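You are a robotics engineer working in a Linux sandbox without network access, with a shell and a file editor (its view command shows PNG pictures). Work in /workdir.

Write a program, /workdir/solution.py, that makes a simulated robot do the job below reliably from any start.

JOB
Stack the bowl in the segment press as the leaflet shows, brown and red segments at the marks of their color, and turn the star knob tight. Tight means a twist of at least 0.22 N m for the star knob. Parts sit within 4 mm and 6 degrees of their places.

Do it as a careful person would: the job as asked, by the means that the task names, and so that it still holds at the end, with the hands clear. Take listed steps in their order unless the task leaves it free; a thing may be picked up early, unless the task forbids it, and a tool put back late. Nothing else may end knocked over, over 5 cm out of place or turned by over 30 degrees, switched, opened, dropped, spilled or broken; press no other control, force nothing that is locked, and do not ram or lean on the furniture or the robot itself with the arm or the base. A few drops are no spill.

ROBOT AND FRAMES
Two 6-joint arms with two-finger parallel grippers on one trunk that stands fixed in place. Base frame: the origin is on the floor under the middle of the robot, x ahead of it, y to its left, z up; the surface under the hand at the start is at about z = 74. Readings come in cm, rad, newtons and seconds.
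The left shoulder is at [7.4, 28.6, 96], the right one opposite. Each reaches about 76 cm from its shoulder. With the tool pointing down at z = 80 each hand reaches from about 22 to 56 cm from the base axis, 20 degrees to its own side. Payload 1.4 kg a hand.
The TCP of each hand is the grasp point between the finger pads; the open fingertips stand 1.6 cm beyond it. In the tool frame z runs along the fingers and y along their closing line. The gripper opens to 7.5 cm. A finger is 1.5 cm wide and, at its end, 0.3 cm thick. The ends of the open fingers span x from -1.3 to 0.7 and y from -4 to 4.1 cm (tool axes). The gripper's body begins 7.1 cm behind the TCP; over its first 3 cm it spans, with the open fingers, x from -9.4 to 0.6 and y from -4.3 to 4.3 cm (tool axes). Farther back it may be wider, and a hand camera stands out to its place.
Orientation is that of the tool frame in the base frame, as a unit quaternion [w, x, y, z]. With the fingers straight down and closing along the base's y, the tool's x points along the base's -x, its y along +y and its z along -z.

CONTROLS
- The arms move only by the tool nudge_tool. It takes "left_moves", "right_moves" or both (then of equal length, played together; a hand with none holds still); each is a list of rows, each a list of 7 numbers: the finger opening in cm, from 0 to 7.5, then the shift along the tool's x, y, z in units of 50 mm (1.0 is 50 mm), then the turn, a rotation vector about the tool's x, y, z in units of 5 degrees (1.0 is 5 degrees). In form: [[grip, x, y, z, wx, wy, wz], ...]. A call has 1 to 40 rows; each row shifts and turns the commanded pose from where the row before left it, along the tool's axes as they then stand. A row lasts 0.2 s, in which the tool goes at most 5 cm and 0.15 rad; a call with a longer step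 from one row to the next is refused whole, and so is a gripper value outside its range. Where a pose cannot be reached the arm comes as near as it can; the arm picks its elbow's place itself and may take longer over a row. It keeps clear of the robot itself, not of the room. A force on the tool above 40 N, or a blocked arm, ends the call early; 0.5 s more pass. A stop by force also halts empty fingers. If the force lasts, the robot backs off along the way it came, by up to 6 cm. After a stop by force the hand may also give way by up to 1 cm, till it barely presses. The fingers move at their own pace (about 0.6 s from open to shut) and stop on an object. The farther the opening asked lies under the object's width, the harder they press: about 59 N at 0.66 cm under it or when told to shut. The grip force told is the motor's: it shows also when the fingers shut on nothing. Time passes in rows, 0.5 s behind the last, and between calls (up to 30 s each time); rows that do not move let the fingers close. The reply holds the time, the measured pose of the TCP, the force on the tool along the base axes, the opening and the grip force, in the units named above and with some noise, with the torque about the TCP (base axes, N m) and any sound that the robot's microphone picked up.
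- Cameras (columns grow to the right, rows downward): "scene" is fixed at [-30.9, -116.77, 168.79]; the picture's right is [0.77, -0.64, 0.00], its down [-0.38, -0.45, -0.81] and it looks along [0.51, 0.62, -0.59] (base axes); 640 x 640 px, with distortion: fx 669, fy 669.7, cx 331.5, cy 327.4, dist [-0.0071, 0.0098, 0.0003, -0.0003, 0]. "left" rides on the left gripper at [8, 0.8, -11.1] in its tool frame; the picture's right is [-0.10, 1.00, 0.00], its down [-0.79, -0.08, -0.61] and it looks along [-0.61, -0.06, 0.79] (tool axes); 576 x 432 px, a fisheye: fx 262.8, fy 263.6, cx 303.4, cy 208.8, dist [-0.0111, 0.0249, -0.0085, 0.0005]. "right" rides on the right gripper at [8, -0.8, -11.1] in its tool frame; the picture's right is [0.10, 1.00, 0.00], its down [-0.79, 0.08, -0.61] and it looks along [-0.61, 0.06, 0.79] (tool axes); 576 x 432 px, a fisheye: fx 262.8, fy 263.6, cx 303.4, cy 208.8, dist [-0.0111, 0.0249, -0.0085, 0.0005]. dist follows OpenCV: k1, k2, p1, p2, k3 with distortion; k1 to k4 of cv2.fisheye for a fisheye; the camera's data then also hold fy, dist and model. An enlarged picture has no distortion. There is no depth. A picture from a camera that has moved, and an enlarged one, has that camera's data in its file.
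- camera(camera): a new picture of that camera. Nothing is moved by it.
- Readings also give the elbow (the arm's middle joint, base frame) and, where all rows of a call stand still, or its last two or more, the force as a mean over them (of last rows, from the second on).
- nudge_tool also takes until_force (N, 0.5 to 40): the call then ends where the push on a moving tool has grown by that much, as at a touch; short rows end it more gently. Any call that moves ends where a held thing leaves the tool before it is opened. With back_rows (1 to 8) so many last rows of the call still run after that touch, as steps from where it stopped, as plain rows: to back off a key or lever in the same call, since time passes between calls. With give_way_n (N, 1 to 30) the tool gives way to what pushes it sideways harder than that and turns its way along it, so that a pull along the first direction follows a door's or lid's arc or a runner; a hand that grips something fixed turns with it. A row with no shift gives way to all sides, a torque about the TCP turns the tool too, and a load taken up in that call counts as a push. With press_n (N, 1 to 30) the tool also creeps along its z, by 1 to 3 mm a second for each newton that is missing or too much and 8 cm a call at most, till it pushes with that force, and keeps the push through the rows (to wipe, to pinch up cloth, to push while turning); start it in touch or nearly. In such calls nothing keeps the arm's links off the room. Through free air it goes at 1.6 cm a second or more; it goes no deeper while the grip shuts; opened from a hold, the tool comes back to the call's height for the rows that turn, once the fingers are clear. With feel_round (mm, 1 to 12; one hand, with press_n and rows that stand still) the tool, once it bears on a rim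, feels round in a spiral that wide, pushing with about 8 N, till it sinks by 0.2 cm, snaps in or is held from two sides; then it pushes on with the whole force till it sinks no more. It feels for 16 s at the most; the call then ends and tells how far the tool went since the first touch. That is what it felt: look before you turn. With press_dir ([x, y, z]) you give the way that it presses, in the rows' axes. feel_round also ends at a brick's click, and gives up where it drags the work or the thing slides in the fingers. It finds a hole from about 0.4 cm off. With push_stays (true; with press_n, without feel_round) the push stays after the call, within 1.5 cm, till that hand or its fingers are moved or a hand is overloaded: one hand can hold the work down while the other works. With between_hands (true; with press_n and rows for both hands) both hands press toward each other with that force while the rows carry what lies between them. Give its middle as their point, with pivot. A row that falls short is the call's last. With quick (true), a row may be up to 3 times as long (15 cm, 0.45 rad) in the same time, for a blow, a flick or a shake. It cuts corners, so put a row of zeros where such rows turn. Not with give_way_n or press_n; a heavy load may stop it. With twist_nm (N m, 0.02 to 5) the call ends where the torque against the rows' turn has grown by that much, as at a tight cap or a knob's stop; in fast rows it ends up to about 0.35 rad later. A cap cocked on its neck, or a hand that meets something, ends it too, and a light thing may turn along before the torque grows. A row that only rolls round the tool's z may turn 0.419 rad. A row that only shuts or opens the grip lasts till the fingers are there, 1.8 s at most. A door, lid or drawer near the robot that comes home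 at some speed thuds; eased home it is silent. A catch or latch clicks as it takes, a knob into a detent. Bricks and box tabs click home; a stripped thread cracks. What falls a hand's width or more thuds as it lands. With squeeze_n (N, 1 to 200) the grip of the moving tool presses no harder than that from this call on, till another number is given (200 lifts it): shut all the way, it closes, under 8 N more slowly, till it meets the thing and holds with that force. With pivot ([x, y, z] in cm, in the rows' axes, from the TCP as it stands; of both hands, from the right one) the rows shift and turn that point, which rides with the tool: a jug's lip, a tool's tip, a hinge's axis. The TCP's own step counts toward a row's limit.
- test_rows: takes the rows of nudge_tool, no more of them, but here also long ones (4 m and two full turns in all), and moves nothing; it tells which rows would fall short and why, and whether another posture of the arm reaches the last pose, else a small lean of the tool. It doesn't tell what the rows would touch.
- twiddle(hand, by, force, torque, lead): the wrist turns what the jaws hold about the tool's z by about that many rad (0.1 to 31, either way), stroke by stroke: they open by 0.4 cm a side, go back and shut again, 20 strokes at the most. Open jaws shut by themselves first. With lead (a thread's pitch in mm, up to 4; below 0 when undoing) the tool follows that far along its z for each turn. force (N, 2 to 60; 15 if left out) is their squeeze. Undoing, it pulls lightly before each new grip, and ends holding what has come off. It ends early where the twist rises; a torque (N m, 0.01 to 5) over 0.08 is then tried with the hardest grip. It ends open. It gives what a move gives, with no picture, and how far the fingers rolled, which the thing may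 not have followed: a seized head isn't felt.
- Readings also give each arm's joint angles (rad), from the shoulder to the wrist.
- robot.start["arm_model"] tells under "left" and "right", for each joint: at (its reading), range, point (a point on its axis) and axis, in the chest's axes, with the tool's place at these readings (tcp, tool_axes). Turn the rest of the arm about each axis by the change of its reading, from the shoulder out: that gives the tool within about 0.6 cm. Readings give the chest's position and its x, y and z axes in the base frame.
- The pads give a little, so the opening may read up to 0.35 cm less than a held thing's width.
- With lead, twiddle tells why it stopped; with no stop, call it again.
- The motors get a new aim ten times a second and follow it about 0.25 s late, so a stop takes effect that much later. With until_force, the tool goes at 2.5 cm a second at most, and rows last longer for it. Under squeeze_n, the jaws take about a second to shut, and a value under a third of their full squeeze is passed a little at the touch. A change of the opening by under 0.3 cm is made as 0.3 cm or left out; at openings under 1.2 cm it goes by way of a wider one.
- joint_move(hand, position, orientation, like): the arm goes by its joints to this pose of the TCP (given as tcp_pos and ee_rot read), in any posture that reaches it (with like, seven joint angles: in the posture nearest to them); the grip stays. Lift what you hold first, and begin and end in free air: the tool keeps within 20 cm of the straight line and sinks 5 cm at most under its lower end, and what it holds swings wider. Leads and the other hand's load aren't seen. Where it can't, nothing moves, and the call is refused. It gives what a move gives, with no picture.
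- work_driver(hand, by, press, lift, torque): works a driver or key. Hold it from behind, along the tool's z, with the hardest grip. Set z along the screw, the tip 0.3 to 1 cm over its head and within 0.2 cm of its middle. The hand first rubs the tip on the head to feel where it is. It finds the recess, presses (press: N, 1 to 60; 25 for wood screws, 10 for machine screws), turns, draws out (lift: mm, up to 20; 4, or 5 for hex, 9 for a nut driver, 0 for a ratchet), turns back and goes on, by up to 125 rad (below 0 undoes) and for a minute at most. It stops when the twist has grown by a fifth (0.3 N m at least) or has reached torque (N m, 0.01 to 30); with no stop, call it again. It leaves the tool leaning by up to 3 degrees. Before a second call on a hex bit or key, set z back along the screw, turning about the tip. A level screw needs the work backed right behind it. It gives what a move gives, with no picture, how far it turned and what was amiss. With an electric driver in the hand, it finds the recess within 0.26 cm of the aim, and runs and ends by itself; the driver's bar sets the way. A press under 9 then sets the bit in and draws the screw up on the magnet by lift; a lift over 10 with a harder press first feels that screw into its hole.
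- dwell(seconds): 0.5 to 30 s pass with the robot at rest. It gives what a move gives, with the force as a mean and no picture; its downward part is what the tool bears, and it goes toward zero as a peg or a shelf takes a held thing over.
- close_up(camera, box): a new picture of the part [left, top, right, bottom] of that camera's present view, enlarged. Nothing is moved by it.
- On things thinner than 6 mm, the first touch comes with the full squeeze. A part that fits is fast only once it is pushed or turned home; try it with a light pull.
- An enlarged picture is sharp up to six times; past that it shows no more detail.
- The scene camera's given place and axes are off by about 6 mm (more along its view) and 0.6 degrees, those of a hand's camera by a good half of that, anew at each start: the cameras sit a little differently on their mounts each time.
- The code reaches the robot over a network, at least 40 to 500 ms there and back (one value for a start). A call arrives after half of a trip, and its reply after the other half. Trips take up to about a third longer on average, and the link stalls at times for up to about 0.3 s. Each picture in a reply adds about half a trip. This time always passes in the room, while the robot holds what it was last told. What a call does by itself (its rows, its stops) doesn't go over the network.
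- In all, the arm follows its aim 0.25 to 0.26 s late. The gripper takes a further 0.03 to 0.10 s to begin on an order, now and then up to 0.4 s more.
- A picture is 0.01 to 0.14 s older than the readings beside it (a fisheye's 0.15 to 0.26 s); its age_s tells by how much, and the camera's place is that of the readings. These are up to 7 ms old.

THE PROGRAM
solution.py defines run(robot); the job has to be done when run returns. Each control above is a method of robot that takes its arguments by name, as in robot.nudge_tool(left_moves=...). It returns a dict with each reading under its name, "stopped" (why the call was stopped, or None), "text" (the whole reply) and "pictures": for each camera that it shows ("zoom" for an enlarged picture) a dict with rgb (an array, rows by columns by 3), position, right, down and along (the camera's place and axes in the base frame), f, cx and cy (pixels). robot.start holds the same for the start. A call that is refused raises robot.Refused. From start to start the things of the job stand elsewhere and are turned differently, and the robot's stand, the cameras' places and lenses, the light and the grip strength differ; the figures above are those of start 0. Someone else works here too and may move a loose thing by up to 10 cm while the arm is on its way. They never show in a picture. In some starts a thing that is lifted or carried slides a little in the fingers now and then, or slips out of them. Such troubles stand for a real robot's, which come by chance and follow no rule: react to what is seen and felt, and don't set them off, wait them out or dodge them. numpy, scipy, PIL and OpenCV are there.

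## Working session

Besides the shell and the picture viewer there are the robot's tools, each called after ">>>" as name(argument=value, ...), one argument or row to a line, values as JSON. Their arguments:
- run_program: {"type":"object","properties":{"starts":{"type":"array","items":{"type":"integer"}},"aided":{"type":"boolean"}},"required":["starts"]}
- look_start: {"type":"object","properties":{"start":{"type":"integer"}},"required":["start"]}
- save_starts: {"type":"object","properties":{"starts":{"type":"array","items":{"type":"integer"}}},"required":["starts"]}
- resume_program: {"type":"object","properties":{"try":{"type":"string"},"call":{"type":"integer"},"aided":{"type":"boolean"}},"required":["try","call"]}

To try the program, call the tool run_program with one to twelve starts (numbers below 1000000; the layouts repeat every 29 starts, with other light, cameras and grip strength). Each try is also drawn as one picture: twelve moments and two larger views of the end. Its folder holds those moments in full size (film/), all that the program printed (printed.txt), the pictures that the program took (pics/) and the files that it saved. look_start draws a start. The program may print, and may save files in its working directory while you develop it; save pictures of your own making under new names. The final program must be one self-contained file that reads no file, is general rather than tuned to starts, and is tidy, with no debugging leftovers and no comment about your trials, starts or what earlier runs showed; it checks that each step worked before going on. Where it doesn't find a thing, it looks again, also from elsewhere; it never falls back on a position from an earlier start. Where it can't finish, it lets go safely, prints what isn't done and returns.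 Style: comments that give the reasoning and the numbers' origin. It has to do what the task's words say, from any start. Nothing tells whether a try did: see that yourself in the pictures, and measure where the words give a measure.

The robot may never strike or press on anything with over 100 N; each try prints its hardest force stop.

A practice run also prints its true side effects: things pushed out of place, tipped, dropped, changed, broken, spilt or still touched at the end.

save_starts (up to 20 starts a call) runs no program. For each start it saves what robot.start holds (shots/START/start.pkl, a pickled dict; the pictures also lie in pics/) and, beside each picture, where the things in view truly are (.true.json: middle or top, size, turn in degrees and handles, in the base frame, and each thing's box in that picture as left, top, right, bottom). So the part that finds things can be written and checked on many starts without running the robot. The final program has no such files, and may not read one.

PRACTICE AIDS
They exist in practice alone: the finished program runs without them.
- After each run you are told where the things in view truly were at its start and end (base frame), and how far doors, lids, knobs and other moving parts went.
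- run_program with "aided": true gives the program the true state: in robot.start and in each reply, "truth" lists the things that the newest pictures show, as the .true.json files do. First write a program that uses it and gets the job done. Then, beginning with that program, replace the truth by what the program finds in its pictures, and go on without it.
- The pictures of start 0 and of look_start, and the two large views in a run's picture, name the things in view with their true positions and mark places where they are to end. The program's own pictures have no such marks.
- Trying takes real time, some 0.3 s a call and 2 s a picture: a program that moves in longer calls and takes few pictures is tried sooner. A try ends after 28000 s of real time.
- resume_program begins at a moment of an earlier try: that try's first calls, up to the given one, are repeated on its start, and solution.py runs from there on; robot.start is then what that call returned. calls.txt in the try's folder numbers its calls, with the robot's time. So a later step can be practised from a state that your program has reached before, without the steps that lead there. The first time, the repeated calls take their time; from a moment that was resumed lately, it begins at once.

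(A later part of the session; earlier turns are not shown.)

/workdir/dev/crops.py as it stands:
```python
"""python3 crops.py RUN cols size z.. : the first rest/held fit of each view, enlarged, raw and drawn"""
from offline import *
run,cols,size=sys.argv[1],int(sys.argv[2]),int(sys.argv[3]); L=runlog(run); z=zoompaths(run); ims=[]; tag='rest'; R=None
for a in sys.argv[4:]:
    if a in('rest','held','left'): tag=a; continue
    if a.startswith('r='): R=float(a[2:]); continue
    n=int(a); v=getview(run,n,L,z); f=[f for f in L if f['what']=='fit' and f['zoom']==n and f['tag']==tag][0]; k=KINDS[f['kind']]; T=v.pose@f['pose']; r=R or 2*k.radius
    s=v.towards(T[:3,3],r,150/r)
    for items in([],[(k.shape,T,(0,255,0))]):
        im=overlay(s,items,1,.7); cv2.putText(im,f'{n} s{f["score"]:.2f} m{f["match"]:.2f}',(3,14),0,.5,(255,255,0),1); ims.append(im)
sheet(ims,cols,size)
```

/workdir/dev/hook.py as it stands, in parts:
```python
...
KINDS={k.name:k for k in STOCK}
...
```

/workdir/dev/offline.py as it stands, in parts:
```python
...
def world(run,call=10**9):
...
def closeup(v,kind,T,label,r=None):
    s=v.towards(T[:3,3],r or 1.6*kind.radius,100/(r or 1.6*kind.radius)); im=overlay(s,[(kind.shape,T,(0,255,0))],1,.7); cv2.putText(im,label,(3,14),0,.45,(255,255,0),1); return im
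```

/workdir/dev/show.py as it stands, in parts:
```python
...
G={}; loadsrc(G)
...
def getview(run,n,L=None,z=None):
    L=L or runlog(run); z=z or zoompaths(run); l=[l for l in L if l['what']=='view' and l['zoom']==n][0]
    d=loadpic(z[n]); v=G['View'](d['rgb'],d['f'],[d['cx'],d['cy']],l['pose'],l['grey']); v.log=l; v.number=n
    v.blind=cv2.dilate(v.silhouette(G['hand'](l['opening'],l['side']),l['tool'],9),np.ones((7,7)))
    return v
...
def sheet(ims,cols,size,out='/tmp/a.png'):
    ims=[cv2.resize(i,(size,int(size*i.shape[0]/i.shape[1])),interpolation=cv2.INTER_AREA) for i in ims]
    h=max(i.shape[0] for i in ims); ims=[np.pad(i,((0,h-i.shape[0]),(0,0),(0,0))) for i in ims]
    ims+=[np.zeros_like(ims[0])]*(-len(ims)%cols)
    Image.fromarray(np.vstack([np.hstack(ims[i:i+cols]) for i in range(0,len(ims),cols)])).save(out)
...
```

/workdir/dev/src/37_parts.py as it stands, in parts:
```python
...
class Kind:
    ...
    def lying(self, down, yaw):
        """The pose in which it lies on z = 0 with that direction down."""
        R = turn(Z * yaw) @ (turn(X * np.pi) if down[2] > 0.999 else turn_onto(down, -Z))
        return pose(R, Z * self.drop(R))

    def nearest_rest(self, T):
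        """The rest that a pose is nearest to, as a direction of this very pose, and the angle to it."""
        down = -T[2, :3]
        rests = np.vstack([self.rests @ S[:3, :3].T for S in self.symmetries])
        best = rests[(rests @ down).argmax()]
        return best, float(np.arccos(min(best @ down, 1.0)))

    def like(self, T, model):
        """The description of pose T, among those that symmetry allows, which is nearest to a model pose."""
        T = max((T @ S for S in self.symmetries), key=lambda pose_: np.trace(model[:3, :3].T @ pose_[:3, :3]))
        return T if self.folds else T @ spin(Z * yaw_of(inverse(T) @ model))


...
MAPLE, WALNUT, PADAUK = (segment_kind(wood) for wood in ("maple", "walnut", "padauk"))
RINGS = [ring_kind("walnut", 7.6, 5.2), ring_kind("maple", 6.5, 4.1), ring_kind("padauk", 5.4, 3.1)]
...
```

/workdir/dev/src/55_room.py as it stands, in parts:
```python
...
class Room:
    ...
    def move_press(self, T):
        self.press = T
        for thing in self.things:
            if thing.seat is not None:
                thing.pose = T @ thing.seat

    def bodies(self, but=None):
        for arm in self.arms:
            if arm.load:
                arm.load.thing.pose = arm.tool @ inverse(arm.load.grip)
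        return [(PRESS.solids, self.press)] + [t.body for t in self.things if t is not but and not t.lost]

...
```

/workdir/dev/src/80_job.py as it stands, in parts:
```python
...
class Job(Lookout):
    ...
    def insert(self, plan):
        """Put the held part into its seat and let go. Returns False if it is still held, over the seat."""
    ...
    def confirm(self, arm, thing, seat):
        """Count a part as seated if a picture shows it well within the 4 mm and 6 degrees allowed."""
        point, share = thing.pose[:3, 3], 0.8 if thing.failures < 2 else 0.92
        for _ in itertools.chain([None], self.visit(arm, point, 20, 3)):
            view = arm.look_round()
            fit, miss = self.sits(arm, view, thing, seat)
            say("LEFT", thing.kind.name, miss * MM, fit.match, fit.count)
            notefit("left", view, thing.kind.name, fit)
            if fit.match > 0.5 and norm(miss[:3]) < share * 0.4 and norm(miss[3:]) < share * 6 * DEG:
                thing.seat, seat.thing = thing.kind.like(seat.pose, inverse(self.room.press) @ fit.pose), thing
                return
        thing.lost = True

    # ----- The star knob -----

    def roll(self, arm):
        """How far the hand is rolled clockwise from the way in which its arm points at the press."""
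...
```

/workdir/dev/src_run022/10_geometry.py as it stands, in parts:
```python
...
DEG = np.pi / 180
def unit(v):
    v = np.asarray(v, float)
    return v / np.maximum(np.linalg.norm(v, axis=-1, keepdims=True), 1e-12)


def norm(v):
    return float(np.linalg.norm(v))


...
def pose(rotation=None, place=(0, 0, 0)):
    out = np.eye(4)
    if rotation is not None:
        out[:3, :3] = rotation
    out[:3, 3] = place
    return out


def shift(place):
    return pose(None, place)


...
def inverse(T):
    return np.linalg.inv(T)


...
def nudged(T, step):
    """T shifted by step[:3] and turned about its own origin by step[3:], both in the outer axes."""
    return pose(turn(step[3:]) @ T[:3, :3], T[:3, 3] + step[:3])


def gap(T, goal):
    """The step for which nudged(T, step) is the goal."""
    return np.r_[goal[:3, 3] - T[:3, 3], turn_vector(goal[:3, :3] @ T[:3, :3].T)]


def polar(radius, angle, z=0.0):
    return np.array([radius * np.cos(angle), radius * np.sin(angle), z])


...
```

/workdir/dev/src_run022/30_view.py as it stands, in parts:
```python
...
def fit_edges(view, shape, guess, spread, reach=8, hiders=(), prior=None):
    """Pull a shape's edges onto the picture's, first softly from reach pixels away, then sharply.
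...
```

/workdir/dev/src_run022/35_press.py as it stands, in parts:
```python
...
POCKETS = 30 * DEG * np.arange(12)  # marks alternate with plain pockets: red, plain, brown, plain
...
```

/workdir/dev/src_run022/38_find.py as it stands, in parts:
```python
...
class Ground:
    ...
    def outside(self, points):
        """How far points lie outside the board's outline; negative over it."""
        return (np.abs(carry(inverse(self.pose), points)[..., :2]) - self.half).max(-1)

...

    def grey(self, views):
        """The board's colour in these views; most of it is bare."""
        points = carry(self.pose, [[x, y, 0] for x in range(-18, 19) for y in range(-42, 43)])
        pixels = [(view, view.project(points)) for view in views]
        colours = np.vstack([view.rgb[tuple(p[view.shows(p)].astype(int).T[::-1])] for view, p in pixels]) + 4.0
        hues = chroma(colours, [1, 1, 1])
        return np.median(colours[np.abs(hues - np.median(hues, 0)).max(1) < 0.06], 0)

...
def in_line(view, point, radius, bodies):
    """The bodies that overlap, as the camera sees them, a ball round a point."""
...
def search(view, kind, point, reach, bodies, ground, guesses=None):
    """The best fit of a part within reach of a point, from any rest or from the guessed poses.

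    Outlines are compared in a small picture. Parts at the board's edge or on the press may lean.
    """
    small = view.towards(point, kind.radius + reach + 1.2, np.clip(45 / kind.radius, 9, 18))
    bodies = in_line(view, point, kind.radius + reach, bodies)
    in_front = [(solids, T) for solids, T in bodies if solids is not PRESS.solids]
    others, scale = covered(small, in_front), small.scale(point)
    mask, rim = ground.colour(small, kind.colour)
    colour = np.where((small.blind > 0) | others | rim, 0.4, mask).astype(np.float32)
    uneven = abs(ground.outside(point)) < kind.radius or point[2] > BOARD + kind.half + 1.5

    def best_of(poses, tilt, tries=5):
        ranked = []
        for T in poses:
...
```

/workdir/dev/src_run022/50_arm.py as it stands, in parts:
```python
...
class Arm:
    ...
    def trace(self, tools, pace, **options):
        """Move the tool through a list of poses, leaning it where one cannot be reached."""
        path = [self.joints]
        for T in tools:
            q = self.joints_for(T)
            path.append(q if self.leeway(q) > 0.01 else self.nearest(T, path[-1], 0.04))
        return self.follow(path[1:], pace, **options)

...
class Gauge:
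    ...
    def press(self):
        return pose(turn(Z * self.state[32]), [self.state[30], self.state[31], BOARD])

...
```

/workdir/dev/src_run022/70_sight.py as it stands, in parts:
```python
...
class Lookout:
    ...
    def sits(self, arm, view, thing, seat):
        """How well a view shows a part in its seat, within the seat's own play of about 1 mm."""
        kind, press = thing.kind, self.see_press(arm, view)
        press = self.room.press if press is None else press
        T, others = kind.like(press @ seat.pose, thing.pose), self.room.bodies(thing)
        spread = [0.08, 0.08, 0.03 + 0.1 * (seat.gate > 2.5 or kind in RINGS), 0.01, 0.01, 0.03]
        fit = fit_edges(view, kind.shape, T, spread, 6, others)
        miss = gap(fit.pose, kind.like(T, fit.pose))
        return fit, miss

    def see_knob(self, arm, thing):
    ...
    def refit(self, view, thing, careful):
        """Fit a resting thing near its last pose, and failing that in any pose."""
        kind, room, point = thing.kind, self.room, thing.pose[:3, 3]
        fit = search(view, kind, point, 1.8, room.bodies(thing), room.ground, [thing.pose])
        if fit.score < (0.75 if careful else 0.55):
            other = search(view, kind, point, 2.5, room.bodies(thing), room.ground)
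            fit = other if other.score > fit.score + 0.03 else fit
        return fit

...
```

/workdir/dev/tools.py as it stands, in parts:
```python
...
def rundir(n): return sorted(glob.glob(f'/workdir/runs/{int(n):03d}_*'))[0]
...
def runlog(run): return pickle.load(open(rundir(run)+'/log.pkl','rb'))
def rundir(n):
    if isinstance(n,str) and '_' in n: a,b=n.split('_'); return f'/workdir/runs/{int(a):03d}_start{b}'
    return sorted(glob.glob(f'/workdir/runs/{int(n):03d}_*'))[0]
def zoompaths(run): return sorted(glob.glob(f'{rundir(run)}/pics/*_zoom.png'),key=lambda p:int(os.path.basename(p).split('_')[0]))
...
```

View /tmp/a.png

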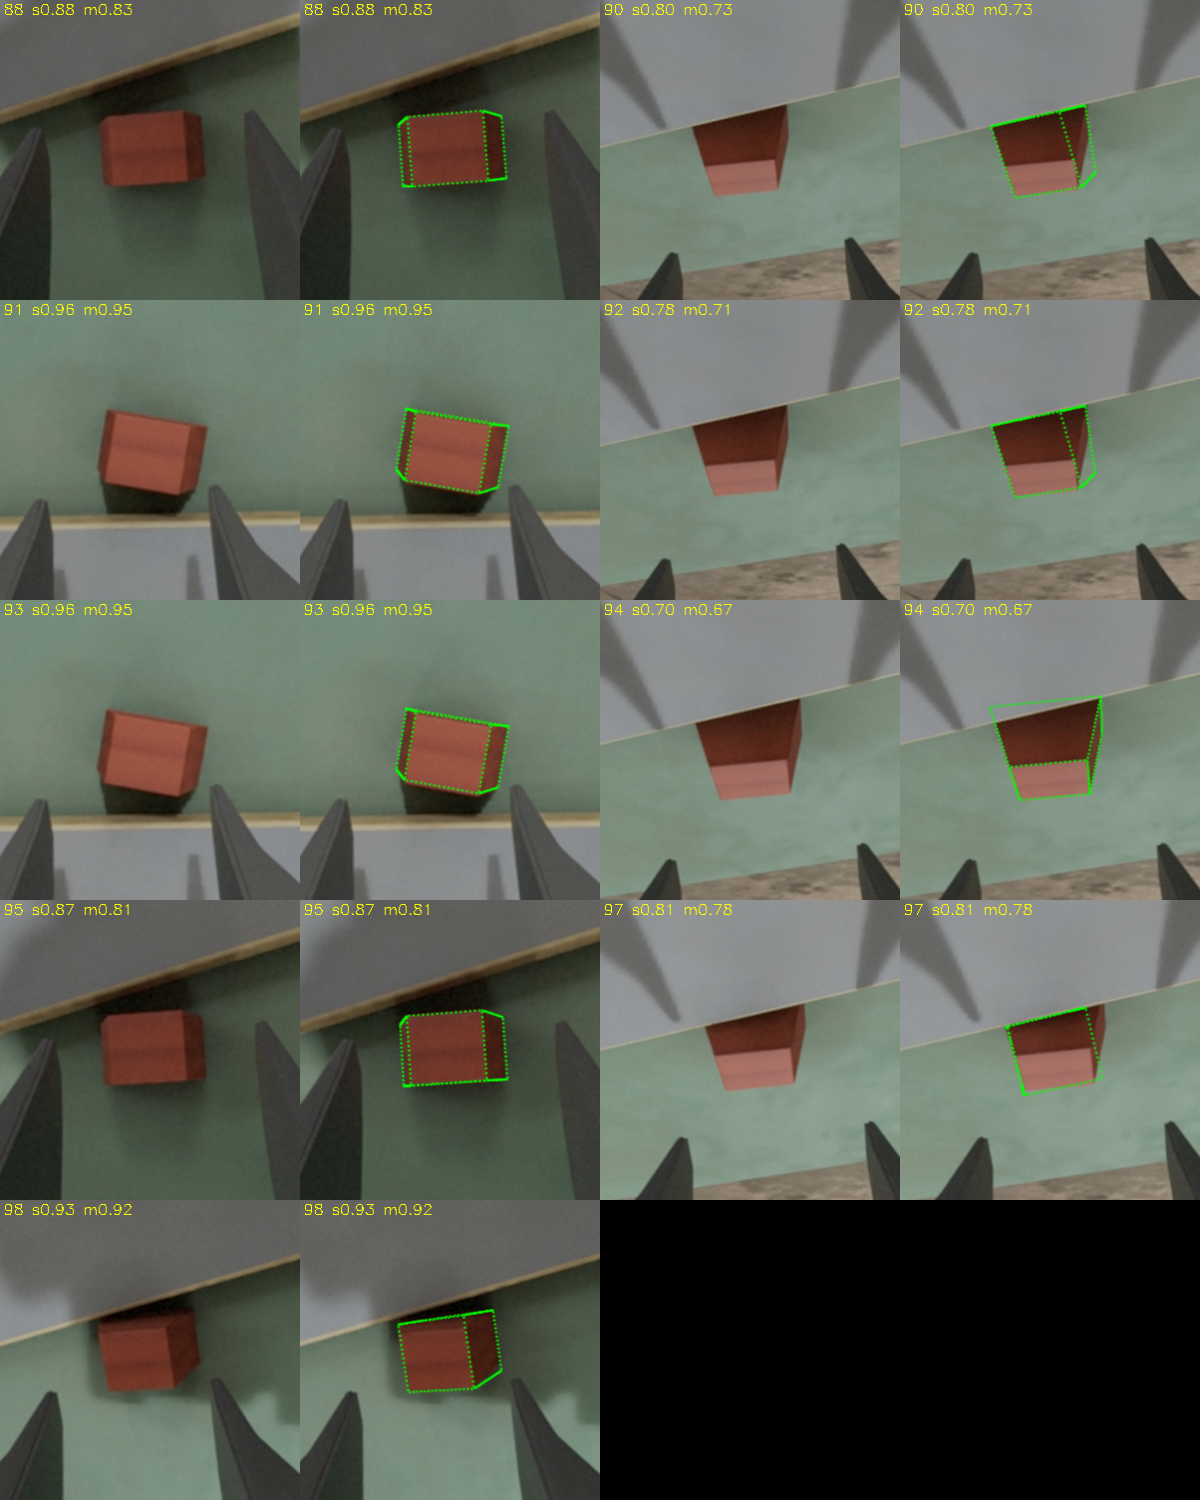

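```bash
cd /workdir/dev; python3 - <<'E'
def sub(f,a,b):
    s=open('src/'+f).read(); assert s.count(a)==1,(f,a,s.count(a)); open('src/'+f,'w').write(s.replace(a,b))
sub('38_find.py','''    bodies = in_line(view, point, kind.radius + reach, bodies)
    in_front =''','''    bodies = in_line(view, point, kind.radius + reach, bodies) + ground.hiders(view, point, kind.radius)
    in_front =''')
sub('38_find.py','''    def grey(self, views):''','''    def hiders(self, view, point, radius):
        """The board, if it may hide the foot of a part beside it; 3 mm nearer, so that its rim is left out too."""
        back = unit((view.eye - point) * [1, 1, 0])
        behind = self.outside(point) > max(0.7 * radius, self.outside(point + back) + 0.2)
        return [(self.solids, shift(-0.3 * back) @ self.pose)] * bool(behind)

    def grey(self, views):''')
sub('70_sight.py','''        if fit.score < (0.75 if careful else 0.55):
            other = search(view, kind, point, 2.5, room.bodies(thing), room.ground)
            fit = other if other.score > fit.score + 0.03 else fit
        return fit''','''        if fit.score < (0.75 if careful else 0.55) or careful and leans(fit):
            other = search(view, kind, point, 2.5, room.bodies(thing), room.ground)
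            fit = other if other.score - 0.08 * leans(other) > fit.score - 0.08 * leans(fit) + 0.03 else fit
        return fit''')
sub('70_sight.py','''        kind, room, point = thing.kind, self.room, thing.pose[:3, 3]
''','''        kind, room, point = thing.kind, self.room, thing.pose[:3, 3]

        def leans(fit):
            return kind.nearest_rest(fit.pose)[1] > 0.1

''')
E
cat > t_refit.py <<'E'
"""python3 t_refit.py RUN z:call .. : redo the target's refit from the state at that call"""
from offline import *
np.set_printoptions(suppress=True,linewidth=200,precision=2)
run=sys.argv[1]; L=runlog(run); z=zoompaths(run); ims=[]
for a in sys.argv[2:]:
    n,call=map(int,a.split(':')); job=world(run,call); v=getview(run,n,L,z)
    f=[f for f in L if f['what']=='fit' and f['zoom']==n and f['tag']=='rest'][0]; T=v.pose@f['pose']
    t=min((t for t in job.room.things if t.kind.name==f['kind'] and t.pose is not None),key=lambda t:norm(t.pose[:3,3]-T[:3,3]))
    fit=job.refit(v,t,True); print(n,'was',t.pose[:3,3],-t.pose[2,:3],'old',round(f['score'],2),-T[2,:3],'new',round(fit.score,2),fit.pose[:3,3],-fit.pose[2,:3])
    ims.append(closeup(v,t.kind,fit.pose,f'{n} {fit.score:.2f}',4))
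sheet(ims,5,240)
E
python3 t_refit.py 22_46 88:228 90:242 91:246 92:248 93:250 94:252 95:262 97:275 98:279
```

```text
88 was [39.76 25.93 75.27] [ 1.   -0.01 -0.01] old 0.88 [ 1.   -0.02 -0.  ] new 0.88 [39.63 25.66 75.27] [ 1.   -0.02 -0.  ]
90 was [39.78 25.51 79.61] [ 1.   -0.01  0.04] old 0.8 [0.78 0.62 0.06] new 0.43 [40.2  27.72 75.28] [1.   0.   0.02]
91 was [39.12 24.53 76.09] [0.78 0.62 0.06] old 0.96 [ 1.   -0.01  0.01] new 0.96 [39.61 25.72 75.44] [ 1.   -0.01  0.01]
92 was [39.61 25.71 75.43] [ 1.   -0.01  0.01] old 0.78 [0.78 0.62 0.06] new 0.86 [39.84 25.77 75.28] [ 1. -0. -0.]
93 was [39.18 24.5  76.19] [0.78 0.62 0.06] old 0.96 [ 1.   -0.    0.02] new 0.96 [39.62 25.78 75.32] [ 1.   -0.    0.02]
94 was [39.62 25.78 75.32] [ 1.   -0.    0.02] old 0.7 [1. 0. 0.] new 0.86 [39.85 25.74 75.27] [1. 0. 0.]
95 was [39.85 25.75 75.26] [1. 0. 0.] old 0.87 [ 1.   -0.02  0.  ] new 0.87 [40.22 25.31 75.28] [ 1.   -0.02  0.  ]
97 was [40.41 25.29 78.59] [ 1.   -0.02  0.02] old 0.81 [ 0.2  -0.61 -0.77] new 0.75 [37.7  24.33 75.67] [-0.   -0.76 -0.65]
98 was [38.16 24.8  75.64] [ 0.2  -0.61 -0.77] old 0.93 [-0.08  0.97  0.22] new 0.93 [37.35 24.48 76.58] [-0.08  0.97  0.22]
```

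```bash
cd /workdir/dev; cat > /tmp/t.py <<'E'
import sys; sys.path.insert(0,'/workdir/dev')
from offline import *
np.set_printoptions(suppress=True,linewidth=200,precision=2)
run='22_46'; L=runlog(run); z=zoompaths(run); ims=[]
for n,call,p in ((90,242,[39.3,25.7,75.4]),(97,275,[37.7,25.1,75.1]),(98,279,[38.2,24.8,75.6])):
    job=world(run,call); v=getview(run,n,L,z); room=job.room; p=np.array(p)
    t=min((t for t in room.things if t.kind is PADAUK),key=lambda t:norm(t.pose[:2,3]-p[:2]))
    print([ (x['name'],x.get('middle'),x.get('turn')) for x in v.log['truth'] if 'padauk' in x['name'] or 'red' in x['name']][:4], room.ground.outside(p))
    fit=search(v,PADAUK,p,2.5,room.bodies(t),room.ground); print(n,fit.score,fit.match,fit.pose[:3,3],-fit.pose[2,:3]); ims.append(closeup(v,PADAUK,fit.pose,f'{n} {fit.score:.2f}',4))
    gs=[shift(p*[1,1,0]+Z*74)@PADAUK.lying(X,y*DEG) for y in range(0,180,15)]
    fit=search(v,PADAUK,p,2.5,room.bodies(t),room.ground,gs); print(n,fit.score,fit.match,fit.pose[:3,3],-fit.pose[2,:3]); ims.append(closeup(v,PADAUK,fit.pose,f'{n} {fit.score:.2f}',4))
sheet(ims,6,200)
E
python3 /tmp/t.py
```

```text
[('padauk segment', None, None), ('padauk segment', None, None), ('padauk segment', None, None)] 2.416024661361071
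90 0.8594886885811206 0.919188337446627 [39.78 25.78 75.21] [ 1.  0. -0.]
90 0.8640411208935564 0.9279096628501136 [39.78 25.78 75.21] [ 1.  0. -0.]
[('padauk segment', None, None), ('padauk segment', None, None), ('padauk segment', None, None)] 1.802085050725175
97 0.7489253468426013 0.9565777065710778 [38.03 24.98 75.19] [ 1. -0. -0.]
97 0.7489079048136964 0.9565454472659884 [38.03 24.98 75.19] [ 1. -0. -0.]
[('padauk segment', None, None), ('padauk segment', None, None), ('padauk segment', None, None)] 1.5064597415551049
98 0.8063958598081755 0.7234226568688222 [38.05 24.8  75.03] [1.   0.   0.01]
98 0.8088684237056469 0.7269548910080671 [38.05 24.8  75.03] [1.   0.   0.01]
```

```bash
cd /workdir/dev; python3 - <<'E'
import re,glob,collections,numpy as np
D=collections.defaultdict(list)
for f in sorted(glob.glob('../runs/017_start*/trace.txt')+glob.glob('../runs/022_start*/trace.txt')):
    for l in open(f):
        m=re.search(r'z(\d+) LEFT (.*) \[(.*)\] ([\d.]+) (\d+)',l)
        if m: D[m.group(2)].append((float(m.group(4)),f[8:19],int(m.group(1)),m.group(3)))
for k,v in D.items():
    s=np.array([x[0] for x in v]); print(k,len(v),np.percentile(s,[0,5,25,50,75]).round(2),[ (x[0],x[1],x[2]) for x in sorted(v)[:6]])
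E
python3 crops.py 22_55 4 300 left r=4 103 86; cp /tmp/a.png /tmp/b.png
```

```text
walnut segment 66 [0.67 0.71 0.79 0.84 0.88] [(0.67, '022_start34', 31), (0.69, '022_start35', 188), (0.7, '017_start15', 76), (0.71, '017_start0/', 37), (0.72, '017_start25', 41), (0.74, '017_start17', 29)]
padauk segment 64 [0.48 0.62 0.75 0.83 0.89] [(0.48, '022_start50', 137), (0.5, '017_start5/', 114), (0.57, '022_start55', 103), (0.61, '017_start5/', 115), (0.68, '017_start7/', 114), (0.69, '017_start7/', 94)]
maple segment 111 [0.78 0.84 0.88 0.9  0.91] [(0.78, '017_start3/', 162), (0.78, '022_start39', 200), (0.82, '017_start0/', 173), (0.83, '017_start15', 168), (0.83, '022_start58', 247), (0.84, '017_start0/', 183)]
spider 16 [0.62 0.65 0.76 0.84 0.87] [(0.62, '022_start54', 222), (0.66, '017_start0/', 264), (0.72, '022_start58', 275), (0.74, '022_start34', 229), (0.76, '017_start5/', 196), (0.81, '017_start7/', 248)]
walnut ring 15 [0.79 0.79 0.81 0.84 0.85] [(0.79, '022_start37', 417), (0.79, '022_start54', 233), (0.8, '022_start34', 241), (0.81, '022_start47', 267), (0.81, '022_start50', 336), (0.82, '017_start3/', 253)]
maple ring 15 [0.8  0.84 0.86 0.88 0.89] [(0.8, '022_start54', 245), (0.85, '022_start50', 349), (0.86, '017_start3/', 262), (0.86, '022_start39', 257), (0.87, '017_start0/', 286), (0.87, '017_start4/', 255)]
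padauk ring 13 [0.79 0.81 0.84 0.88 0.89] [(0.79, '022_start34', 262), (0.82, '017_start11', 239), (0.84, '022_start50', 364), (0.84, '022_start54', 258), (0.85, '022_start37', 448), (0.86, '017_start7/', 286)]
base disc 13 [0.76 0.78 0.81 0.83 0.84] [(0.76, '017_start11', 252), (0.79, '022_start50', 379), (0.8, '022_start58', 330), (0.81, '017_start9/', 273), (0.81, '022_start54', 271), (0.83, '017_start15', 252)]
washer 13 [0.78 0.8  0.84 0.87 0.88] [(0.78, '022_start39', 290), (0.82, '017_start15', 262), (0.82, '022_start50', 394), (0.84, '017_start3/', 302), (0.85, '017_start11', 263), (0.86, '022_start47', 319)]
```

View /tmp/b.png

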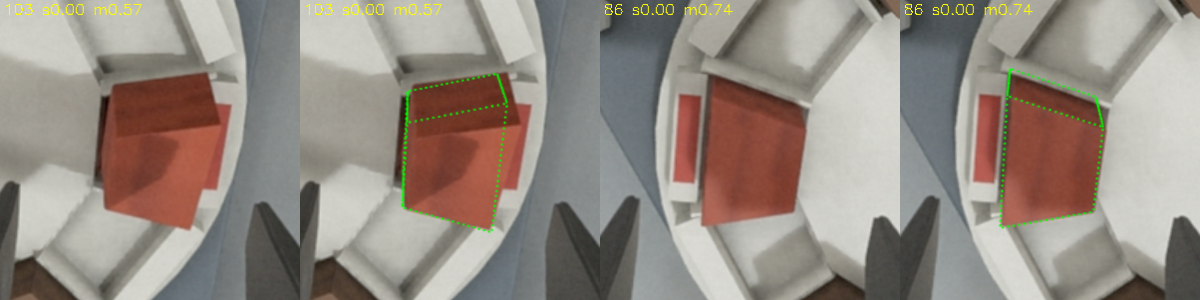

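```bash
cd /workdir/dev; python3 crops.py 22_50 4 260 left r=4 137 138; cp /tmp/a.png /tmp/b.png; python3 crops.py 17_5 4 260 left r=4 114 115; python3 -c "
from PIL import Image
a=Image.open('/tmp/b.png');b=Image.open('/tmp/a.png');c=Image.new('RGB',(a.width,a.height+b.height));c.paste(a,(0,0));c.paste(b,(0,a.height));c.save('/tmp/c.png')"
python3 - <<'E'
import sys; sys.path.insert(0,'/workdir/dev')
from offline import *
L=runlog('22_50')
for l in L:
    if l['what']=='view' and l['zoom'] in (138,145,160,200,260): print(l['zoom'],[{k:v for k,v in x.items() if k!='box'} for x in l['truth'] if 'padauk seg' in x['name']])
E
```

```text
138 [{'name': 'padauk segment', 'centre': [41.6, -23.6, 79.6], 'size': [3.7, 2.4, 2.2], 'yaw': 59.0, 'tilt': 164, 'foot_top_z': [78.0, 81.3]}, {'name': 'padauk segment', 'centre': [36.0, -13.4, 79.1], 'size': [3.7, 2.4, 2.2], 'yaw': 0.0, 'tilt': 0, 'foot_top_z': [78.0, 80.2]}, {'name': 'padauk segment', 'centre': [30.2, -23.2, 79.1], 'size': [3.7, 2.4, 2.2], 'yaw': 119.0, 'tilt': 0, 'foot_top_z': [78.0, 80.2]}]
145 [{'name': 'padauk segment', 'centre': [41.6, -23.6, 79.6], 'size': [3.7, 2.4, 2.2], 'yaw': 59.0, 'tilt': 164, 'foot_top_z': [78.0, 81.3]}, {'name': 'padauk segment', 'centre': [36.0, -13.4, 79.1], 'size': [3.7, 2.4, 2.2], 'yaw': 0.0, 'tilt': 0, 'foot_top_z': [78.0, 80.2]}, {'name': 'padauk segment', 'centre': [30.2, -23.2, 79.1], 'size': [3.7, 2.4, 2.2], 'yaw': 119.0, 'tilt': 0, 'foot_top_z': [78.0, 80.2]}]
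160 [{'name': 'padauk segment', 'centre': [41.6, -23.6, 79.6], 'size': [3.7, 2.4, 2.2], 'yaw': 59.0, 'tilt': 164, 'foot_top_z': [78.0, 81.3]}, {'name': 'padauk segment', 'centre': [36.0, -13.4, 79.1], 'size': [3.7, 2.4, 2.2], 'yaw': 0.0, 'tilt': 0, 'foot_top_z': [78.0, 80.2]}, {'name': 'padauk segment', 'centre': [30.2, -23.2, 79.1], 'size': [3.7, 2.4, 2.2], 'yaw': 119.0, 'tilt': 0, 'foot_top_z': [78.0, 80.2]}]
200 [{'name': 'padauk segment', 'centre': [41.6, -23.6, 79.6], 'size': [3.7, 2.4, 2.2], 'yaw': 58.0, 'tilt': 164, 'foot_top_z': [78.0, 81.2]}, {'name': 'padauk segment', 'centre': [36.0, -13.4, 79.1], 'size': [3.7, 2.4, 2.2], 'yaw': 0.0, 'tilt': 0, 'foot_top_z': [78.0, 80.2]}, {'name': 'padauk segment', 'centre': [30.2, -23.2, 79.1], 'size': [3.7, 2.4, 2.2], 'yaw': 119.0, 'tilt': 0, 'foot_top_z': [78.0, 80.2]}]
260 [{'name': 'padauk segment', 'centre': [41.7, -23.5, 79.6], 'size': [3.7, 2.4, 2.2], 'yaw': 59.0, 'tilt': 164, 'foot_top_z': [78.0, 81.2]}, {'name': 'padauk segment', 'centre': [36.0, -13.4, 79.1], 'size': [3.7, 2.4, 2.2], 'yaw': 0.0, 'tilt': 0, 'foot_top_z': [78.0, 80.2]}, {'name': 'padauk segment', 'centre': [30.2, -23.2, 79.1], 'size': [3.7, 2.4, 2.2], 'yaw': 119.0, 'tilt': 0, 'foot_top_z': [78.0, 80.2]}]
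```

View /tmp/c.png

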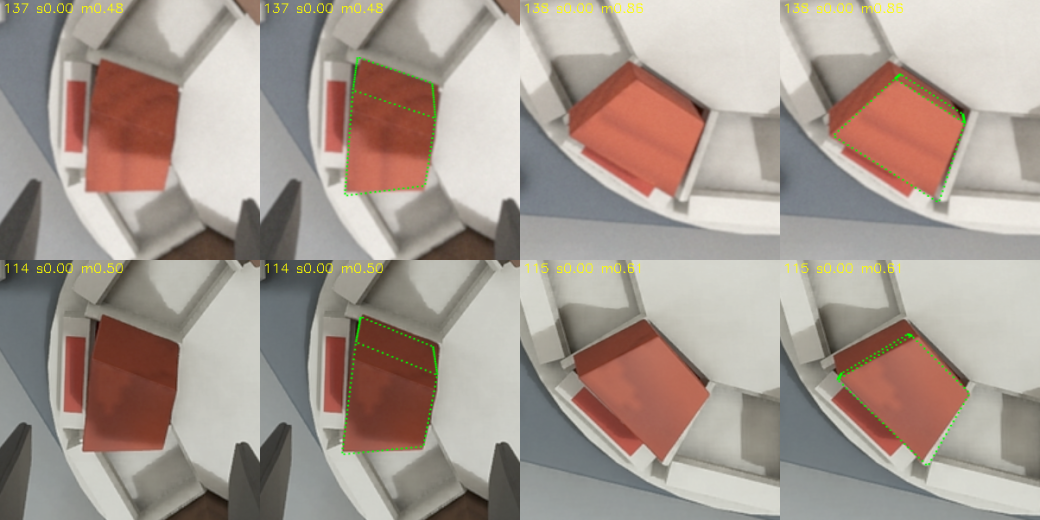

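```bash
cd /workdir/dev; cat > t_truth.py <<'E'
"""python3 t_truth.py RUNPREFIX..: things near the press whose last truth is not a seated one"""
from offline import *
for pre in sys.argv[1:]:
  for d in sorted(glob.glob(f'/workdir/runs/{pre}_start*')):
    L=pickle.load(open(d+'/log.pkl','rb')); last={}; press=None; hist=[]
    for l in L:
        if l['what']=='view' and l.get('truth'):
            p=[x for x in l['truth'] if 'press' in x['name']]
            if p: press=p[0]
            if press is None: continue
            c=np.array(press.get('centre',press.get('top')))[:2]
            for x in l['truth']:
                if 'centre' in x and 'segment' in x['name'] and 'press' not in x['name']:
                    r=norm(np.array(x['centre'][:2])-c)
                    if r<8.5 and x['centre'][2]<79.75 and (x['centre'][2]>79.25 or min(x['tilt'],180-x['tilt'])>3): hist.append((l['zoom'],x['name'][0],round(r,1),x['centre'][2],x['tilt']))
    runs=[]
    for h in hist:
        if runs and h[0]-runs[-1][-1][0]<12 and h[1]==runs[-1][-1][1]: runs[-1].append(h)
        else: runs.append([h])
    print(d[-11:],[(r[0][0],r[-1]) for r in runs if len(r)>8])
E
python3 t_truth.py 017 022
```

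```text
/017_start0 []
017_start11 []
017_start15 []
017_start17 []
017_start25 []
/017_start3 [(147, (182, 'm', 6.6, 79.4, 0))]
/017_start4 []
/017_start5 [(114, (137, 'p', 6.7, 79.6, 16))]
/017_start7 [(160, (185, 'm', 6.6, 79.4, 2))]
/017_start9 []
022_start32 []
022_start34 []
022_start35 []
022_start37 [(246, (280, 'p', 6.6, 79.4, 0))]
022_start39 []
022_start46 []
022_start47 []
022_start50 [(137, (163, 'p', 6.7, 79.6, 164)), (164, (183, 'p', 6.7, 79.6, 164)), (188, (203, 'p', 6.7, 79.6, 164)), (207, (256, 'p', 6.7, 79.6, 164)), (258, (275, 'p', 6.7, 79.6, 164)), (278, (286, 'p', 6.7, 79.6, 164)), (287, (300, 'p', 6.7, 79.6, 164)), (301, (332, 'p', 6.7, 79.6, 165))]
022_start53 []
022_start54 []
022_start55 [(103, (125, 'p', 6.7, 79.6, 16)), (126, (136, 'p', 6.7, 79.6, 16)), (137, (162, 'p', 6.8, 79.6, 15)), (164, (179, 'p', 6.8, 79.6, 15))]
022_start58 []
```

```bash
cd /workdir; awk '{z=substr($2,2)+0} z>=238 && z<=290' runs/022_start37/trace.txt | cut -c1-150 | head -90
```

```text
 884.7 z238    refit TARGET padauk segment [42.2 11.5 76.6] 0.89 [-1.9  6.3 -1.2 -0.  -0.1  0.4]
 884.7 z238 PLAN [call 610] padauk segment [42.  12.1 76.5] t0 lean 25 pinch 0 right -> seat -120 effort 0 lean 25 cost 13 cpu 65 wall 1068
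 898.9 z239    refit TARGET padauk segment [42.  12.1 76.5] 0.99 [ 2.2  5.3  3.4  0.5 -0.  -0.8]
 898.9 z239    level right 2.14 2.13
 908.7 z240    held 0.97 113 [ 0.3  0.2  0.2 -0.4 -0.6 -0.1] open 2.3
 915.9 z243 gate [ 2.3 -2.2 -8.6 -0.  -0.5  0. ]
 917.3 z244 gate [ 2.4 -0.2 -5.   0.7 -0.6  0.3]
 918.7 z245 gate [-0.4 -0.3 -3.8  0.8 -0.1 -0.1]
 920.0 z245   step [  0.1   0.5 -11.4   1.1  -0.3  -0.1] [-1.7 -0.9  2.6]
 921.4 z245   step [-2.4  0.1 -9.3  0.7  0.4  0.4] [ 0.8 -0.9  3.4]
 922.6 z245   step [-2.1 -0.5 -4.7  0.8  0.1  0.3] [-2.3 -1.   3.2]
 924.6 z245   step [-3.3 -0.5 -5.2  0.8  0.5  0.2] [ 3.4 -0.6  6.3]
 924.6 z246   stall [-3.3 -0.5 -4.4  0.9  0.4  0. ] [-3.9 -0.6  0. ]
 927.8 z246   step [-1.7  0.1 -6.   1.   1.4  0. ] [11.2 -0.2 -1.9]
 927.8 z247   stall [-1.9  0.2 -6.2  1.   1.4  0.1] [-4.  -0.2  0. ]
 930.1 z247   step [-1.2  0.  -7.   1.   1.5  0.6] [11.3 -0.  -1.8]
 930.1 z248   stall [-0.9  0.1 -7.2  1.   1.4  0.5] [-4.  -0.1  0. ]
 932.4 z248   step [ 1.1 -0.3 -7.4  0.9  1.2  0.5] [ 9.6 -0.4 -2.2]
 932.4 z249   stall [ 0.8 -0.  -7.3  1.   1.4  0.7] [-2.9 -0.1  0. ]
 932.4 z250 down [ 0.9 -0.  -7.4  1.   1.3  0.7]
 937.1 z252 gate [ -2.1  -1.4 -11.8   0.1   0.5  -0.2]
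 938.7 z253 gate [-1.6  0.2 -5.2  0.5  0.1 -0.1]
 940.1 z254 gate [-1.2  0.4 -3.5  0.5 -0.2  0.2]
 941.6 z255 gate [ 0.1  0.3  1.   0.4 -0.7  0.1]
 943.3 z255   step [-0.1  0.2 -6.6  0.4 -1.   0.2] [-8.4  0.1  2.2]
 944.7 z255   step [-2.7  0.1 -4.6  0.1 -0.5 -0.3] [-9.5  0.2  3.2]
 946.5 z255   step [-3.2 -0.2 -4.4 -0.1 -0.5 -0.2] [-5.7  0.   4. ]
 946.5 z256   stall [-2.9 -0.5 -4.7  0.  -0.5 -0.2] [-3.8 -0.6  0. ]
 949.6 z256   step [-2.3 -0.2 -4.4 -0.2  0.9 -0.2] [11.6  0.7 -1.4]
 949.6 z257   stall [-2.8 -0.5 -4.2 -0.2  0.9 -0.4] [-3.9 -0.7  0. ]
 952.1 z257   step [-2.9 -0.2 -4.5 -0.1  1.5 -0.3] [ 8.3  0.7 -2.3]
 952.1 z258   stall [-2.7 -0.6 -4.3 -0.3  1.5 -0.2] [-3.9 -0.7  0. ]
 953.8 z258   step [-2.6 -0.3 -4.5 -0.3  1.7 -0. ] [12.6  1.  -2.4]
 953.8 z259   stall [-2.7 -0.5 -4.6 -0.3  1.8 -0.1] [-3.9 -0.7  0. ]
 953.8 z260 down [-2.7 -0.5 -4.6 -0.3  1.8 -0.1]
 956.7 z261    held 0.95 112 [ 0.5  0.  -0.8 -0.3  1.1 -0.1] open 2.3
 959.0 z262 gate [  0.3   0.7 -11.3  -0.2  -0.1   0.2]
 960.4 z263 gate [-1.8  0.1 -8.5 -0.4  0.3 -0.3]
 961.8 z264 gate [ 1.8  0.2  0.9 -0.5 -0.9 -0.1]
 963.5 z265 gate [ 0.3  0.   1.5 -0.6 -0.6  0.2]
 965.4 z265   step [-1.2  0.8 -8.9 -0.7  0.1  0.3] [0.3 0.8 3.3]
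 966.6 z265   step [-2.   0.7 -5.  -0.7  0.1 -0.3] [0.6 0.2 4. ]
 967.8 z265   step [-2.1  1.  -5.1 -0.8  0.1 -0.3] [-2.4  0.7  6.3]
 967.8 z266   stall [-2.4  0.5 -5.2 -0.8  0.2 -0.5] [-3.3  0.5  0. ]
 970.1 z266   step [-2.6  0.5 -5.3 -0.9  0.2 -0.3] [-0.6 -0.1  5.7]
 970.1 z267   stall [-2.6  0.5 -5.3 -0.9  0.1 -0.2] [-3.9  0.7  0. ]
 973.2 z267   step [-2.3  0.3 -5.3 -1.2  0.6  0.2] [11.6  0.6 -1.2]
 973.2 z268   stall [-2.4 -0.  -5.3 -1.2  0.6  0.2] [-4.   0.4  0. ]
 975.1 z268   step [-1.8 -0.2 -5.4 -1.4  1.  -0.3] [12.   0.9 -1.7]
 975.1 z269   stall [-1.7 -0.2 -5.5 -1.3  0.9 -0.3] [-4.   0.1  0. ]
 975.1 z270 down [-1.7 -0.3 -5.4 -1.4  0.9 -0.3]
 980.4 z272 gate [-0.5  3.1 -9.5 -0.   0.2  0.4]
 981.8 z273 gate [ 1.7  1.9 -3.5  0.2 -0.5  0.3]
 983.4 z274 gate [ 2.5 -0.3  0.2 -0.1 -0.8  0.1]
 985.1 z275 gate [ 0.6 -0.9 -0.  -0.1 -0.3 -0.6]
 986.7 z276 gate [-1.2 -0.7  0.  -0.   0.1 -0.2]
 988.1 z277 gate [-0.7  0.9  0.9  0.6 -0.2  0.4]
 989.5 z278 gate [ 0.3 -0.7  1.4  0.1 -0.3  0.5]
 991.3 z278   step [ 0.7 -0.8 -7.  -0.  -0.5 -0. ] [-1.2 -0.4  3.2]
 993.1 z278   step [-0.3 -1.5 -4.5  0.1 -0.3 -0.2] [-3.9 -0.8  2.8]
 994.4 z278   step [-0.3 -1.4 -2.   0.3 -0.  -0.1] [ 1.1 -0.8  3.5]
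 995.7 z278   step [-0.4 -1.4 -1.6  0.2 -0.1 -0.3] [-2.2 -0.5  3.2]
 995.7 z279   stall [-0.5 -1.4 -1.5  0.2 -0.1 -0.2] [-0.5 -1.8  0. ]
 995.7 z280 down [-0.5 -1.4 -1.5  0.2 -0.1 -0.2]
1000.1 z281 LEFT padauk segment [ 0.2  0.4 -0.   0.2 -0.4 -0.7] 0.89 95
1000.1 z281 PLAN [call 709] maple segment [40.7  1.3 76.6] t0 lean 5 pinch 0 right -> seat 90 effort 0 lean 5 cost 10 cpu 77 wall 1244
1006.0 z282    refit TARGET maple segment [40.7  1.3 76.6] 0.96 [-0.2  8.   1.3  0.5 -0.4 -0.1]
1016.5 z283    held 0.83 98 [ 1.   0.1  0.6 -0.1 -0.8  0.4] open 2.3
1025.2 z285    held 0.89 110 [ 0.3  0.  -0.8  0.6  2.4 -0.1] open 2.3
1027.0 z286 gate [  1.6   0.1 -10.    0.   -0.4   0.1]
1028.4 z287 gate [ 0.2  0.  -5.5  0.1 -0.5  0.3]
1029.8 z288 gate [-0.7  0.  -3.   0.1 -0.  -0.1]
1031.1 z289    held 0.84 109 [-2.   0.1  2.4 -0.8 -4.9 -0.1] open 2.3
1031.1 z289 gate [-1.2  3.   2.9  5.1  0.6 -0.3]
1033.3 z290 gate [ 0.3  0.8  1.   0.3 -0.6  0.2]
```

```bash
cd /workdir/dev; cat > t_left.py <<'E'
"""python3 t_left.py RUN..: constrained and free fits of each part that was let go in the press"""
from offline import *
import re
np.set_printoptions(suppress=True,linewidth=200,precision=1)
for run in sys.argv[1:]:
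    L=runlog(run); z=zoompaths(run); call=None; out=[]
    for line in open(rundir(run)+'/trace.txt'):
        m=re.search(r'PLAN \[call (\d+)\] (\w+ ?\w*) \[(.*?)\]',line)
        if m: call,name,p=int(m.group(1)),m.group(2),np.array(m.group(3).split(),float)
        m=re.search(r'z(\d+) LEFT',line)
        if not m: continue
        n=int(m.group(1)); job=world(run,call); room=job.room; v=getview(run,n,L,z)
        fs=[f for f in L if f['what']=='fit' and f['zoom']==n]; f=[f for f in fs if f['tag']=='left'][0]; pf=[f for f in fs if f['tag']=='press']
        if not pf: continue
        v.pose=v.pose.copy(); room.move_press(v.pose@pf[-1]['pose']); T0=v.pose@f['pose']; kind=KINDS[f['kind']]
        thing=min((t for t in room.things if t.kind is kind and t.pose is not None and t.seat is None),key=lambda t:norm(t.pose[:3,3]-p))
        seat=min((s for st in job.steps for s in st if s.kind is kind),key=lambda s:norm((room.press@s.pose-T0)[:3,3]))
        thing.pose=T0; job.see_press=lambda *a:room.press
        T=kind.like(room.press@seat.pose,T0); others=room.bodies(thing)
        fit=fit_edges(v,kind.shape,T,[0.08,0.08,0.03+0.1*(seat.gate>2.5 or kind in RINGS),0.01,0.01,0.03],6,others)
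        tilt=0.55/kind.radius
        loose=max((fit_edges(v,kind.shape,nudged(T,np.r_[0,0,.4,polar(tilt,w)]),[.25,.25,.25,.6*tilt,.6*tilt,.08],8,others) for w in POCKETS[::3]),key=lambda f:f.match)
        e=gap(loose.pose,T); off=norm(e[:3])>.32 or norm(e[3:])>4.8*DEG
        if off and loose.match>fit.match+.02: out.append(f'{n}:{kind.name[:9]} {fit.match:.2f}->{loose.match:.2f} {e*G["MM"]}')
    print(run,*out,sep='\n   ',flush=True)
E
time python3 t_left.py 22_50 22_55 17_5 22_34 22_37 22_58 22_54 17_7 17_0 22_39
```

```text
22_50
   55:walnut se 0.86->0.89 [ 0.9 -1.7 -0.4 -5.2 -1.2 -1.4]
   92:walnut se 0.81->0.88 [-2.7  3.9 -4.   1.9  1.2 -1.5]
   137:padauk se 0.49->0.76 [  1.3   1.3  -4.2  10.1 -11.4   0.9]
   394:washer 0.77->0.92 [-0.1  0.5 -1.3 -2.9 -5.1 -0.4]
22_55
   46:walnut se 0.91->0.94 [-0.  -0.2 -0.  -3.4  3.8  0.2]
   58:walnut se 0.89->0.93 [ 5.8  0.3 -9.5 -3.8  3.8 -0.8]
   86:padauk se 0.75->0.88 [ 1.1  3.8 -5.5  3.3 -1.9 -0.6]
   103:padauk se 0.51->0.88 [  1.7  -0.5  -3.5   4.5 -14.7   2. ]
   117:maple seg 0.88->0.93 [-1.  -0.5 -1.1  1.   5.2 -0.6]
17_5
   47:walnut se 0.81->0.89 [  0.5   1.9  -6.7 -16.5   7.8   0.7]
   56:walnut se 0.78->0.94 [ 3.6  0.3 -4.3  1.  -3.2 -0.5]
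   68:walnut se 0.86->0.92 [-2.   3.  -3.3  1.8  2.3 -0.3]
   114:padauk se 0.50->0.94 [  1.1   0.8  -5.2  10.6 -12.    2.6]
   115:padauk se 0.61->0.86 [  0.9   0.6  -3.8  11.3 -10.7   3.5]
   139:maple seg 0.90->0.96 [ 2.4  0.4 -3.7  0.6 -3.6  0.6]
   150:maple seg 0.87->0.96 [ 1.5  1.7 -2.3  1.7 -6.3 -1.2]
   158:maple seg 0.89->0.93 [ 0.1 -1.8 -1.1 -6.4  3.5 -0.8]
22_34
   31:walnut se 0.68->0.82 [ 0.6  4.3 -5.4  5.2 -0.2  0.1]
   40:walnut se 0.85->0.93 [ 3.4  0.4 -4.2 -0.2 -2.7 -0.8]
   76:padauk se 0.89->0.92 [ 3.   0.3 -2.1  1.4 -1.7  1.9]
   108:padauk se 0.72->0.93 [ 1.3  3.4 -5.1  4.8 -1.6 -0.7]
   130:maple seg 0.90->0.96 [ 1.2 -0.6 -0.7 -4.4 -2.4 -0.3]
   143:maple seg 0.90->0.94 [ 1.7  1.2 -1.7  0.7 -5.9 -0.9]
22_37
   46:walnut se 0.81->0.88 [ 3.5 -0.1 -2.7 -1.4 -1.4 -1.7]
   81:walnut se 0.81->0.84 [ 1.   2.6 -2.3  0.9 -2.7 -0.2]
   101:padauk se 0.71->0.86 [ 3.2  1.3 -3.3  0.8 -2.9 -1.1]
22_58
   57:walnut se 0.84->0.94 [-2.   2.9 -2.9  1.5  1.1 -1.6]
   85:padauk se 0.72->0.91 [-3.2  2.4 -5.5  1.7  5.8  0.1]
   103:padauk se 0.74->0.93 [ 1.2  3.5 -5.   4.  -1.3 -0.8]
   116:maple seg 0.93->0.95 [-1.5  0.3 -1.7  2.8  7.8 -0.5]
   186:maple seg 0.89->0.95 [ 0.2 -1.8 -1.4 -6.9  3.5 -0.8]
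22_54
   31:padauk se 0.77->0.92 [ 2.4  2.3 -5.6  7.6 -1.3  0.9]
   41:walnut se 0.82->0.89 [ 3.3  0.5 -3.8 -5.2 -5.9 -1.9]
   148:maple seg 0.85->0.91 [-0.7 -1.2 -1.6  5.2  9.1 -0.6]
17_7
   40:walnut se 0.77->0.84 [ 0.9  3.5 -3.3  5.8  5.5  2.5]
   78:padauk se 0.79->0.91 [ 3.2  1.  -4.1  6.8 -3.6  2. ]
   94:padauk se 0.69->0.87 [ 1.6 -3.1 -5.7 -0.7 -9.1  0.9]
   114:padauk se 0.68->0.82 [ 3.2  2.6 -5.3  5.2 -2.7  0.9]
   215:maple seg 0.87->0.95 [ 0.7  1.9 -2.1  5.7  1.9 -0.2]
17_0
   29:walnut se 0.77->0.89 [ 3.8  0.7 -5.   2.  -4.2 -0.3]
   37:walnut se 0.72->0.82 [ 0.4  3.  -2.4  2.2 -1.3 -0.5]
   45:walnut se 0.88->0.91 [-2.   2.9 -2.4  1.8  0.1 -1.4]
   55:padauk se 0.85->0.88 [ 3.9  1.  -2.5  2.8 -1.5  1.8]
   141:maple seg 0.88->0.92 [ 1.  -0.7 -0.7 -5.1 -1.3 -0.7]
   173:maple seg 0.81->0.91 [ 1.4  0.5 -1.8 -0.4 -7.  -1.3]
   183:maple seg 0.82->0.90 [-0.1 -1.5 -2.1 -5.3  2.7 -0.9]
22_39
   30:walnut se 0.78->0.91 [ 3.7  0.2 -4.3  0.3 -3.1 -0.3]
   41:walnut se 0.83->0.91 [-2.5  3.3 -3.6  1.7  0.9 -1.3]
   85:padauk se 0.84->0.87 [ 2.4 -3.4 -4.2 -1.8 -2.  -0.4]
   104:padauk se 0.75->0.90 [ 2.7  1.9 -4.3 -0.1 -6.1 -1.5]
   167:maple seg 0.88->0.90 [-0.3  2.  -3.3  1.3  0.5 -0.8]
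real	0m22.259s
user	0m18.756s
sys	0m0.672s
```

```bash
cd /workdir/dev; python3 - <<'E'
def sub(f,a,b):
    s=open('src/'+f).read(); assert s.count(a)==1,(f,a,s.count(a)); open('src/'+f,'w').write(s.replace(a,b))
sub('70_sight.py','''        """How well a view shows a part in its seat, within the seat's own play of about 1 mm."""
''','''        """A fit of a part at its seat, and its step from there.

        It is taken to lie flat, within the seat's play of about 1 mm, unless standing on a rim with one side
        explains the picture far better; marks and shadows alone let a free fit gain up to 0.2.
        """
''')
sub('70_sight.py','''        fit = fit_edges(view, kind.shape, T, spread, 6, others)
        miss = gap(fit.pose, kind.like(T, fit.pose))
        return fit, miss
''','''        flat, tilt = fit_edges(view, kind.shape, T, spread, 6, others), 0.55 / kind.radius
        cocked = [fit_edges(view, kind.shape, nudged(T, np.r_[0.4 * Z, polar(tilt, way)]),
                            [0.25] * 3 + [0.6 * tilt] * 2 + [0.08], 8, others) for way in POCKETS[::3]]
        fit = max([flat] + cocked, key=lambda fit: fit.match + 0.24 * (fit is flat))
        return fit, gap(fit.pose, kind.like(T, fit.pose))
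''')
sub('80_job.py','''                thing.seat, seat.thing = thing.kind.like(seat.pose, inverse(self.room.press) @ fit.pose), thing
                return
        thing.lost = True
''','''                thing.seat, seat.thing = thing.kind.like(seat.pose, inverse(self.room.press) @ fit.pose), thing
                return
            if fit.match > 0.7:  # plainly askew, so it is to be picked up again
                thing.pose = fit.pose
                return
        thing.lost = True
''')
E
cd ..; awk '$1>1360' runs/022_start34/trace.txt | cut -c1-170; python3 - <<'E'
import sys; sys.path.insert(0,'/workdir/dev')
from offline import *
for run in ('22_34','22_37','22_50'):
    last=None
    for l in runlog(run):
        if l['what']=='view' and l.get('truth'):
            p=[x for x in l['truth'] if 'press' in x['name']]
            if p:
                k=(p[0].get('centre'),p[0].get('yaw'))
                if k!=last: print(run,l['zoom'],k)
                last=k
E
```

```text
1369.5 z306 stroke [ -0.4  -0.5 163.6] True False False 4.69
1396.8 z307 stroke [ -0.5  -0.6 162.8] True False False 4.26
1408.4 z308    !! nudge_tool  stopped in row 35 (right hand): the held thing left the tool
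1423.5 z308 stroke [ -0.5  -0.7 161.9] True True False 3.01
1452.8 z309 stroke [ -0.2   0.2 161.8] True False False 4.21
1461.6 z310    !! nudge_tool  stopped in row 3 (right hand): the torque grew by the amount asked
1463.8 z310 stroke [ -0.5  -0.4 161.4] True True False 4.61
1473.8 z311    !! nudge_tool  stopped in row 14 (right hand): the torque grew by the amount asked
1478.7 z311 stroke [ -0.1  -0.  161.8] True False True 4.19
1481.7 z312 knob at [ -0.2  -0.1 162.2]
1491.5 z312 END cpu 83.29 wall 2006.22
22_34 0 ([36.3, -21.6, 83.3], -92.0)
22_34 263 ([37.4, -21.5, 83.3], -92.0)
22_37 0 ([46.9, -19.9, 83.3], -90.0)
22_37 401 ([47.0, -19.9, 83.3], -90.0)
22_37 491 ([47.0, -19.9, 83.3], -91.0)
22_50 0 ([36.0, -20.0, 83.3], -90.0)
22_50 23 ([36.0, -20.0, 83.3], -91.0)
22_50 68 ([36.0, -20.0, 83.3], -90.0)
22_50 150 ([36.0, -20.0, 83.3], -91.0)
22_50 277 ([36.0, -20.0, 83.3], -90.0)
22_50 315 ([36.0, -20.0, 83.3], -91.0)
```

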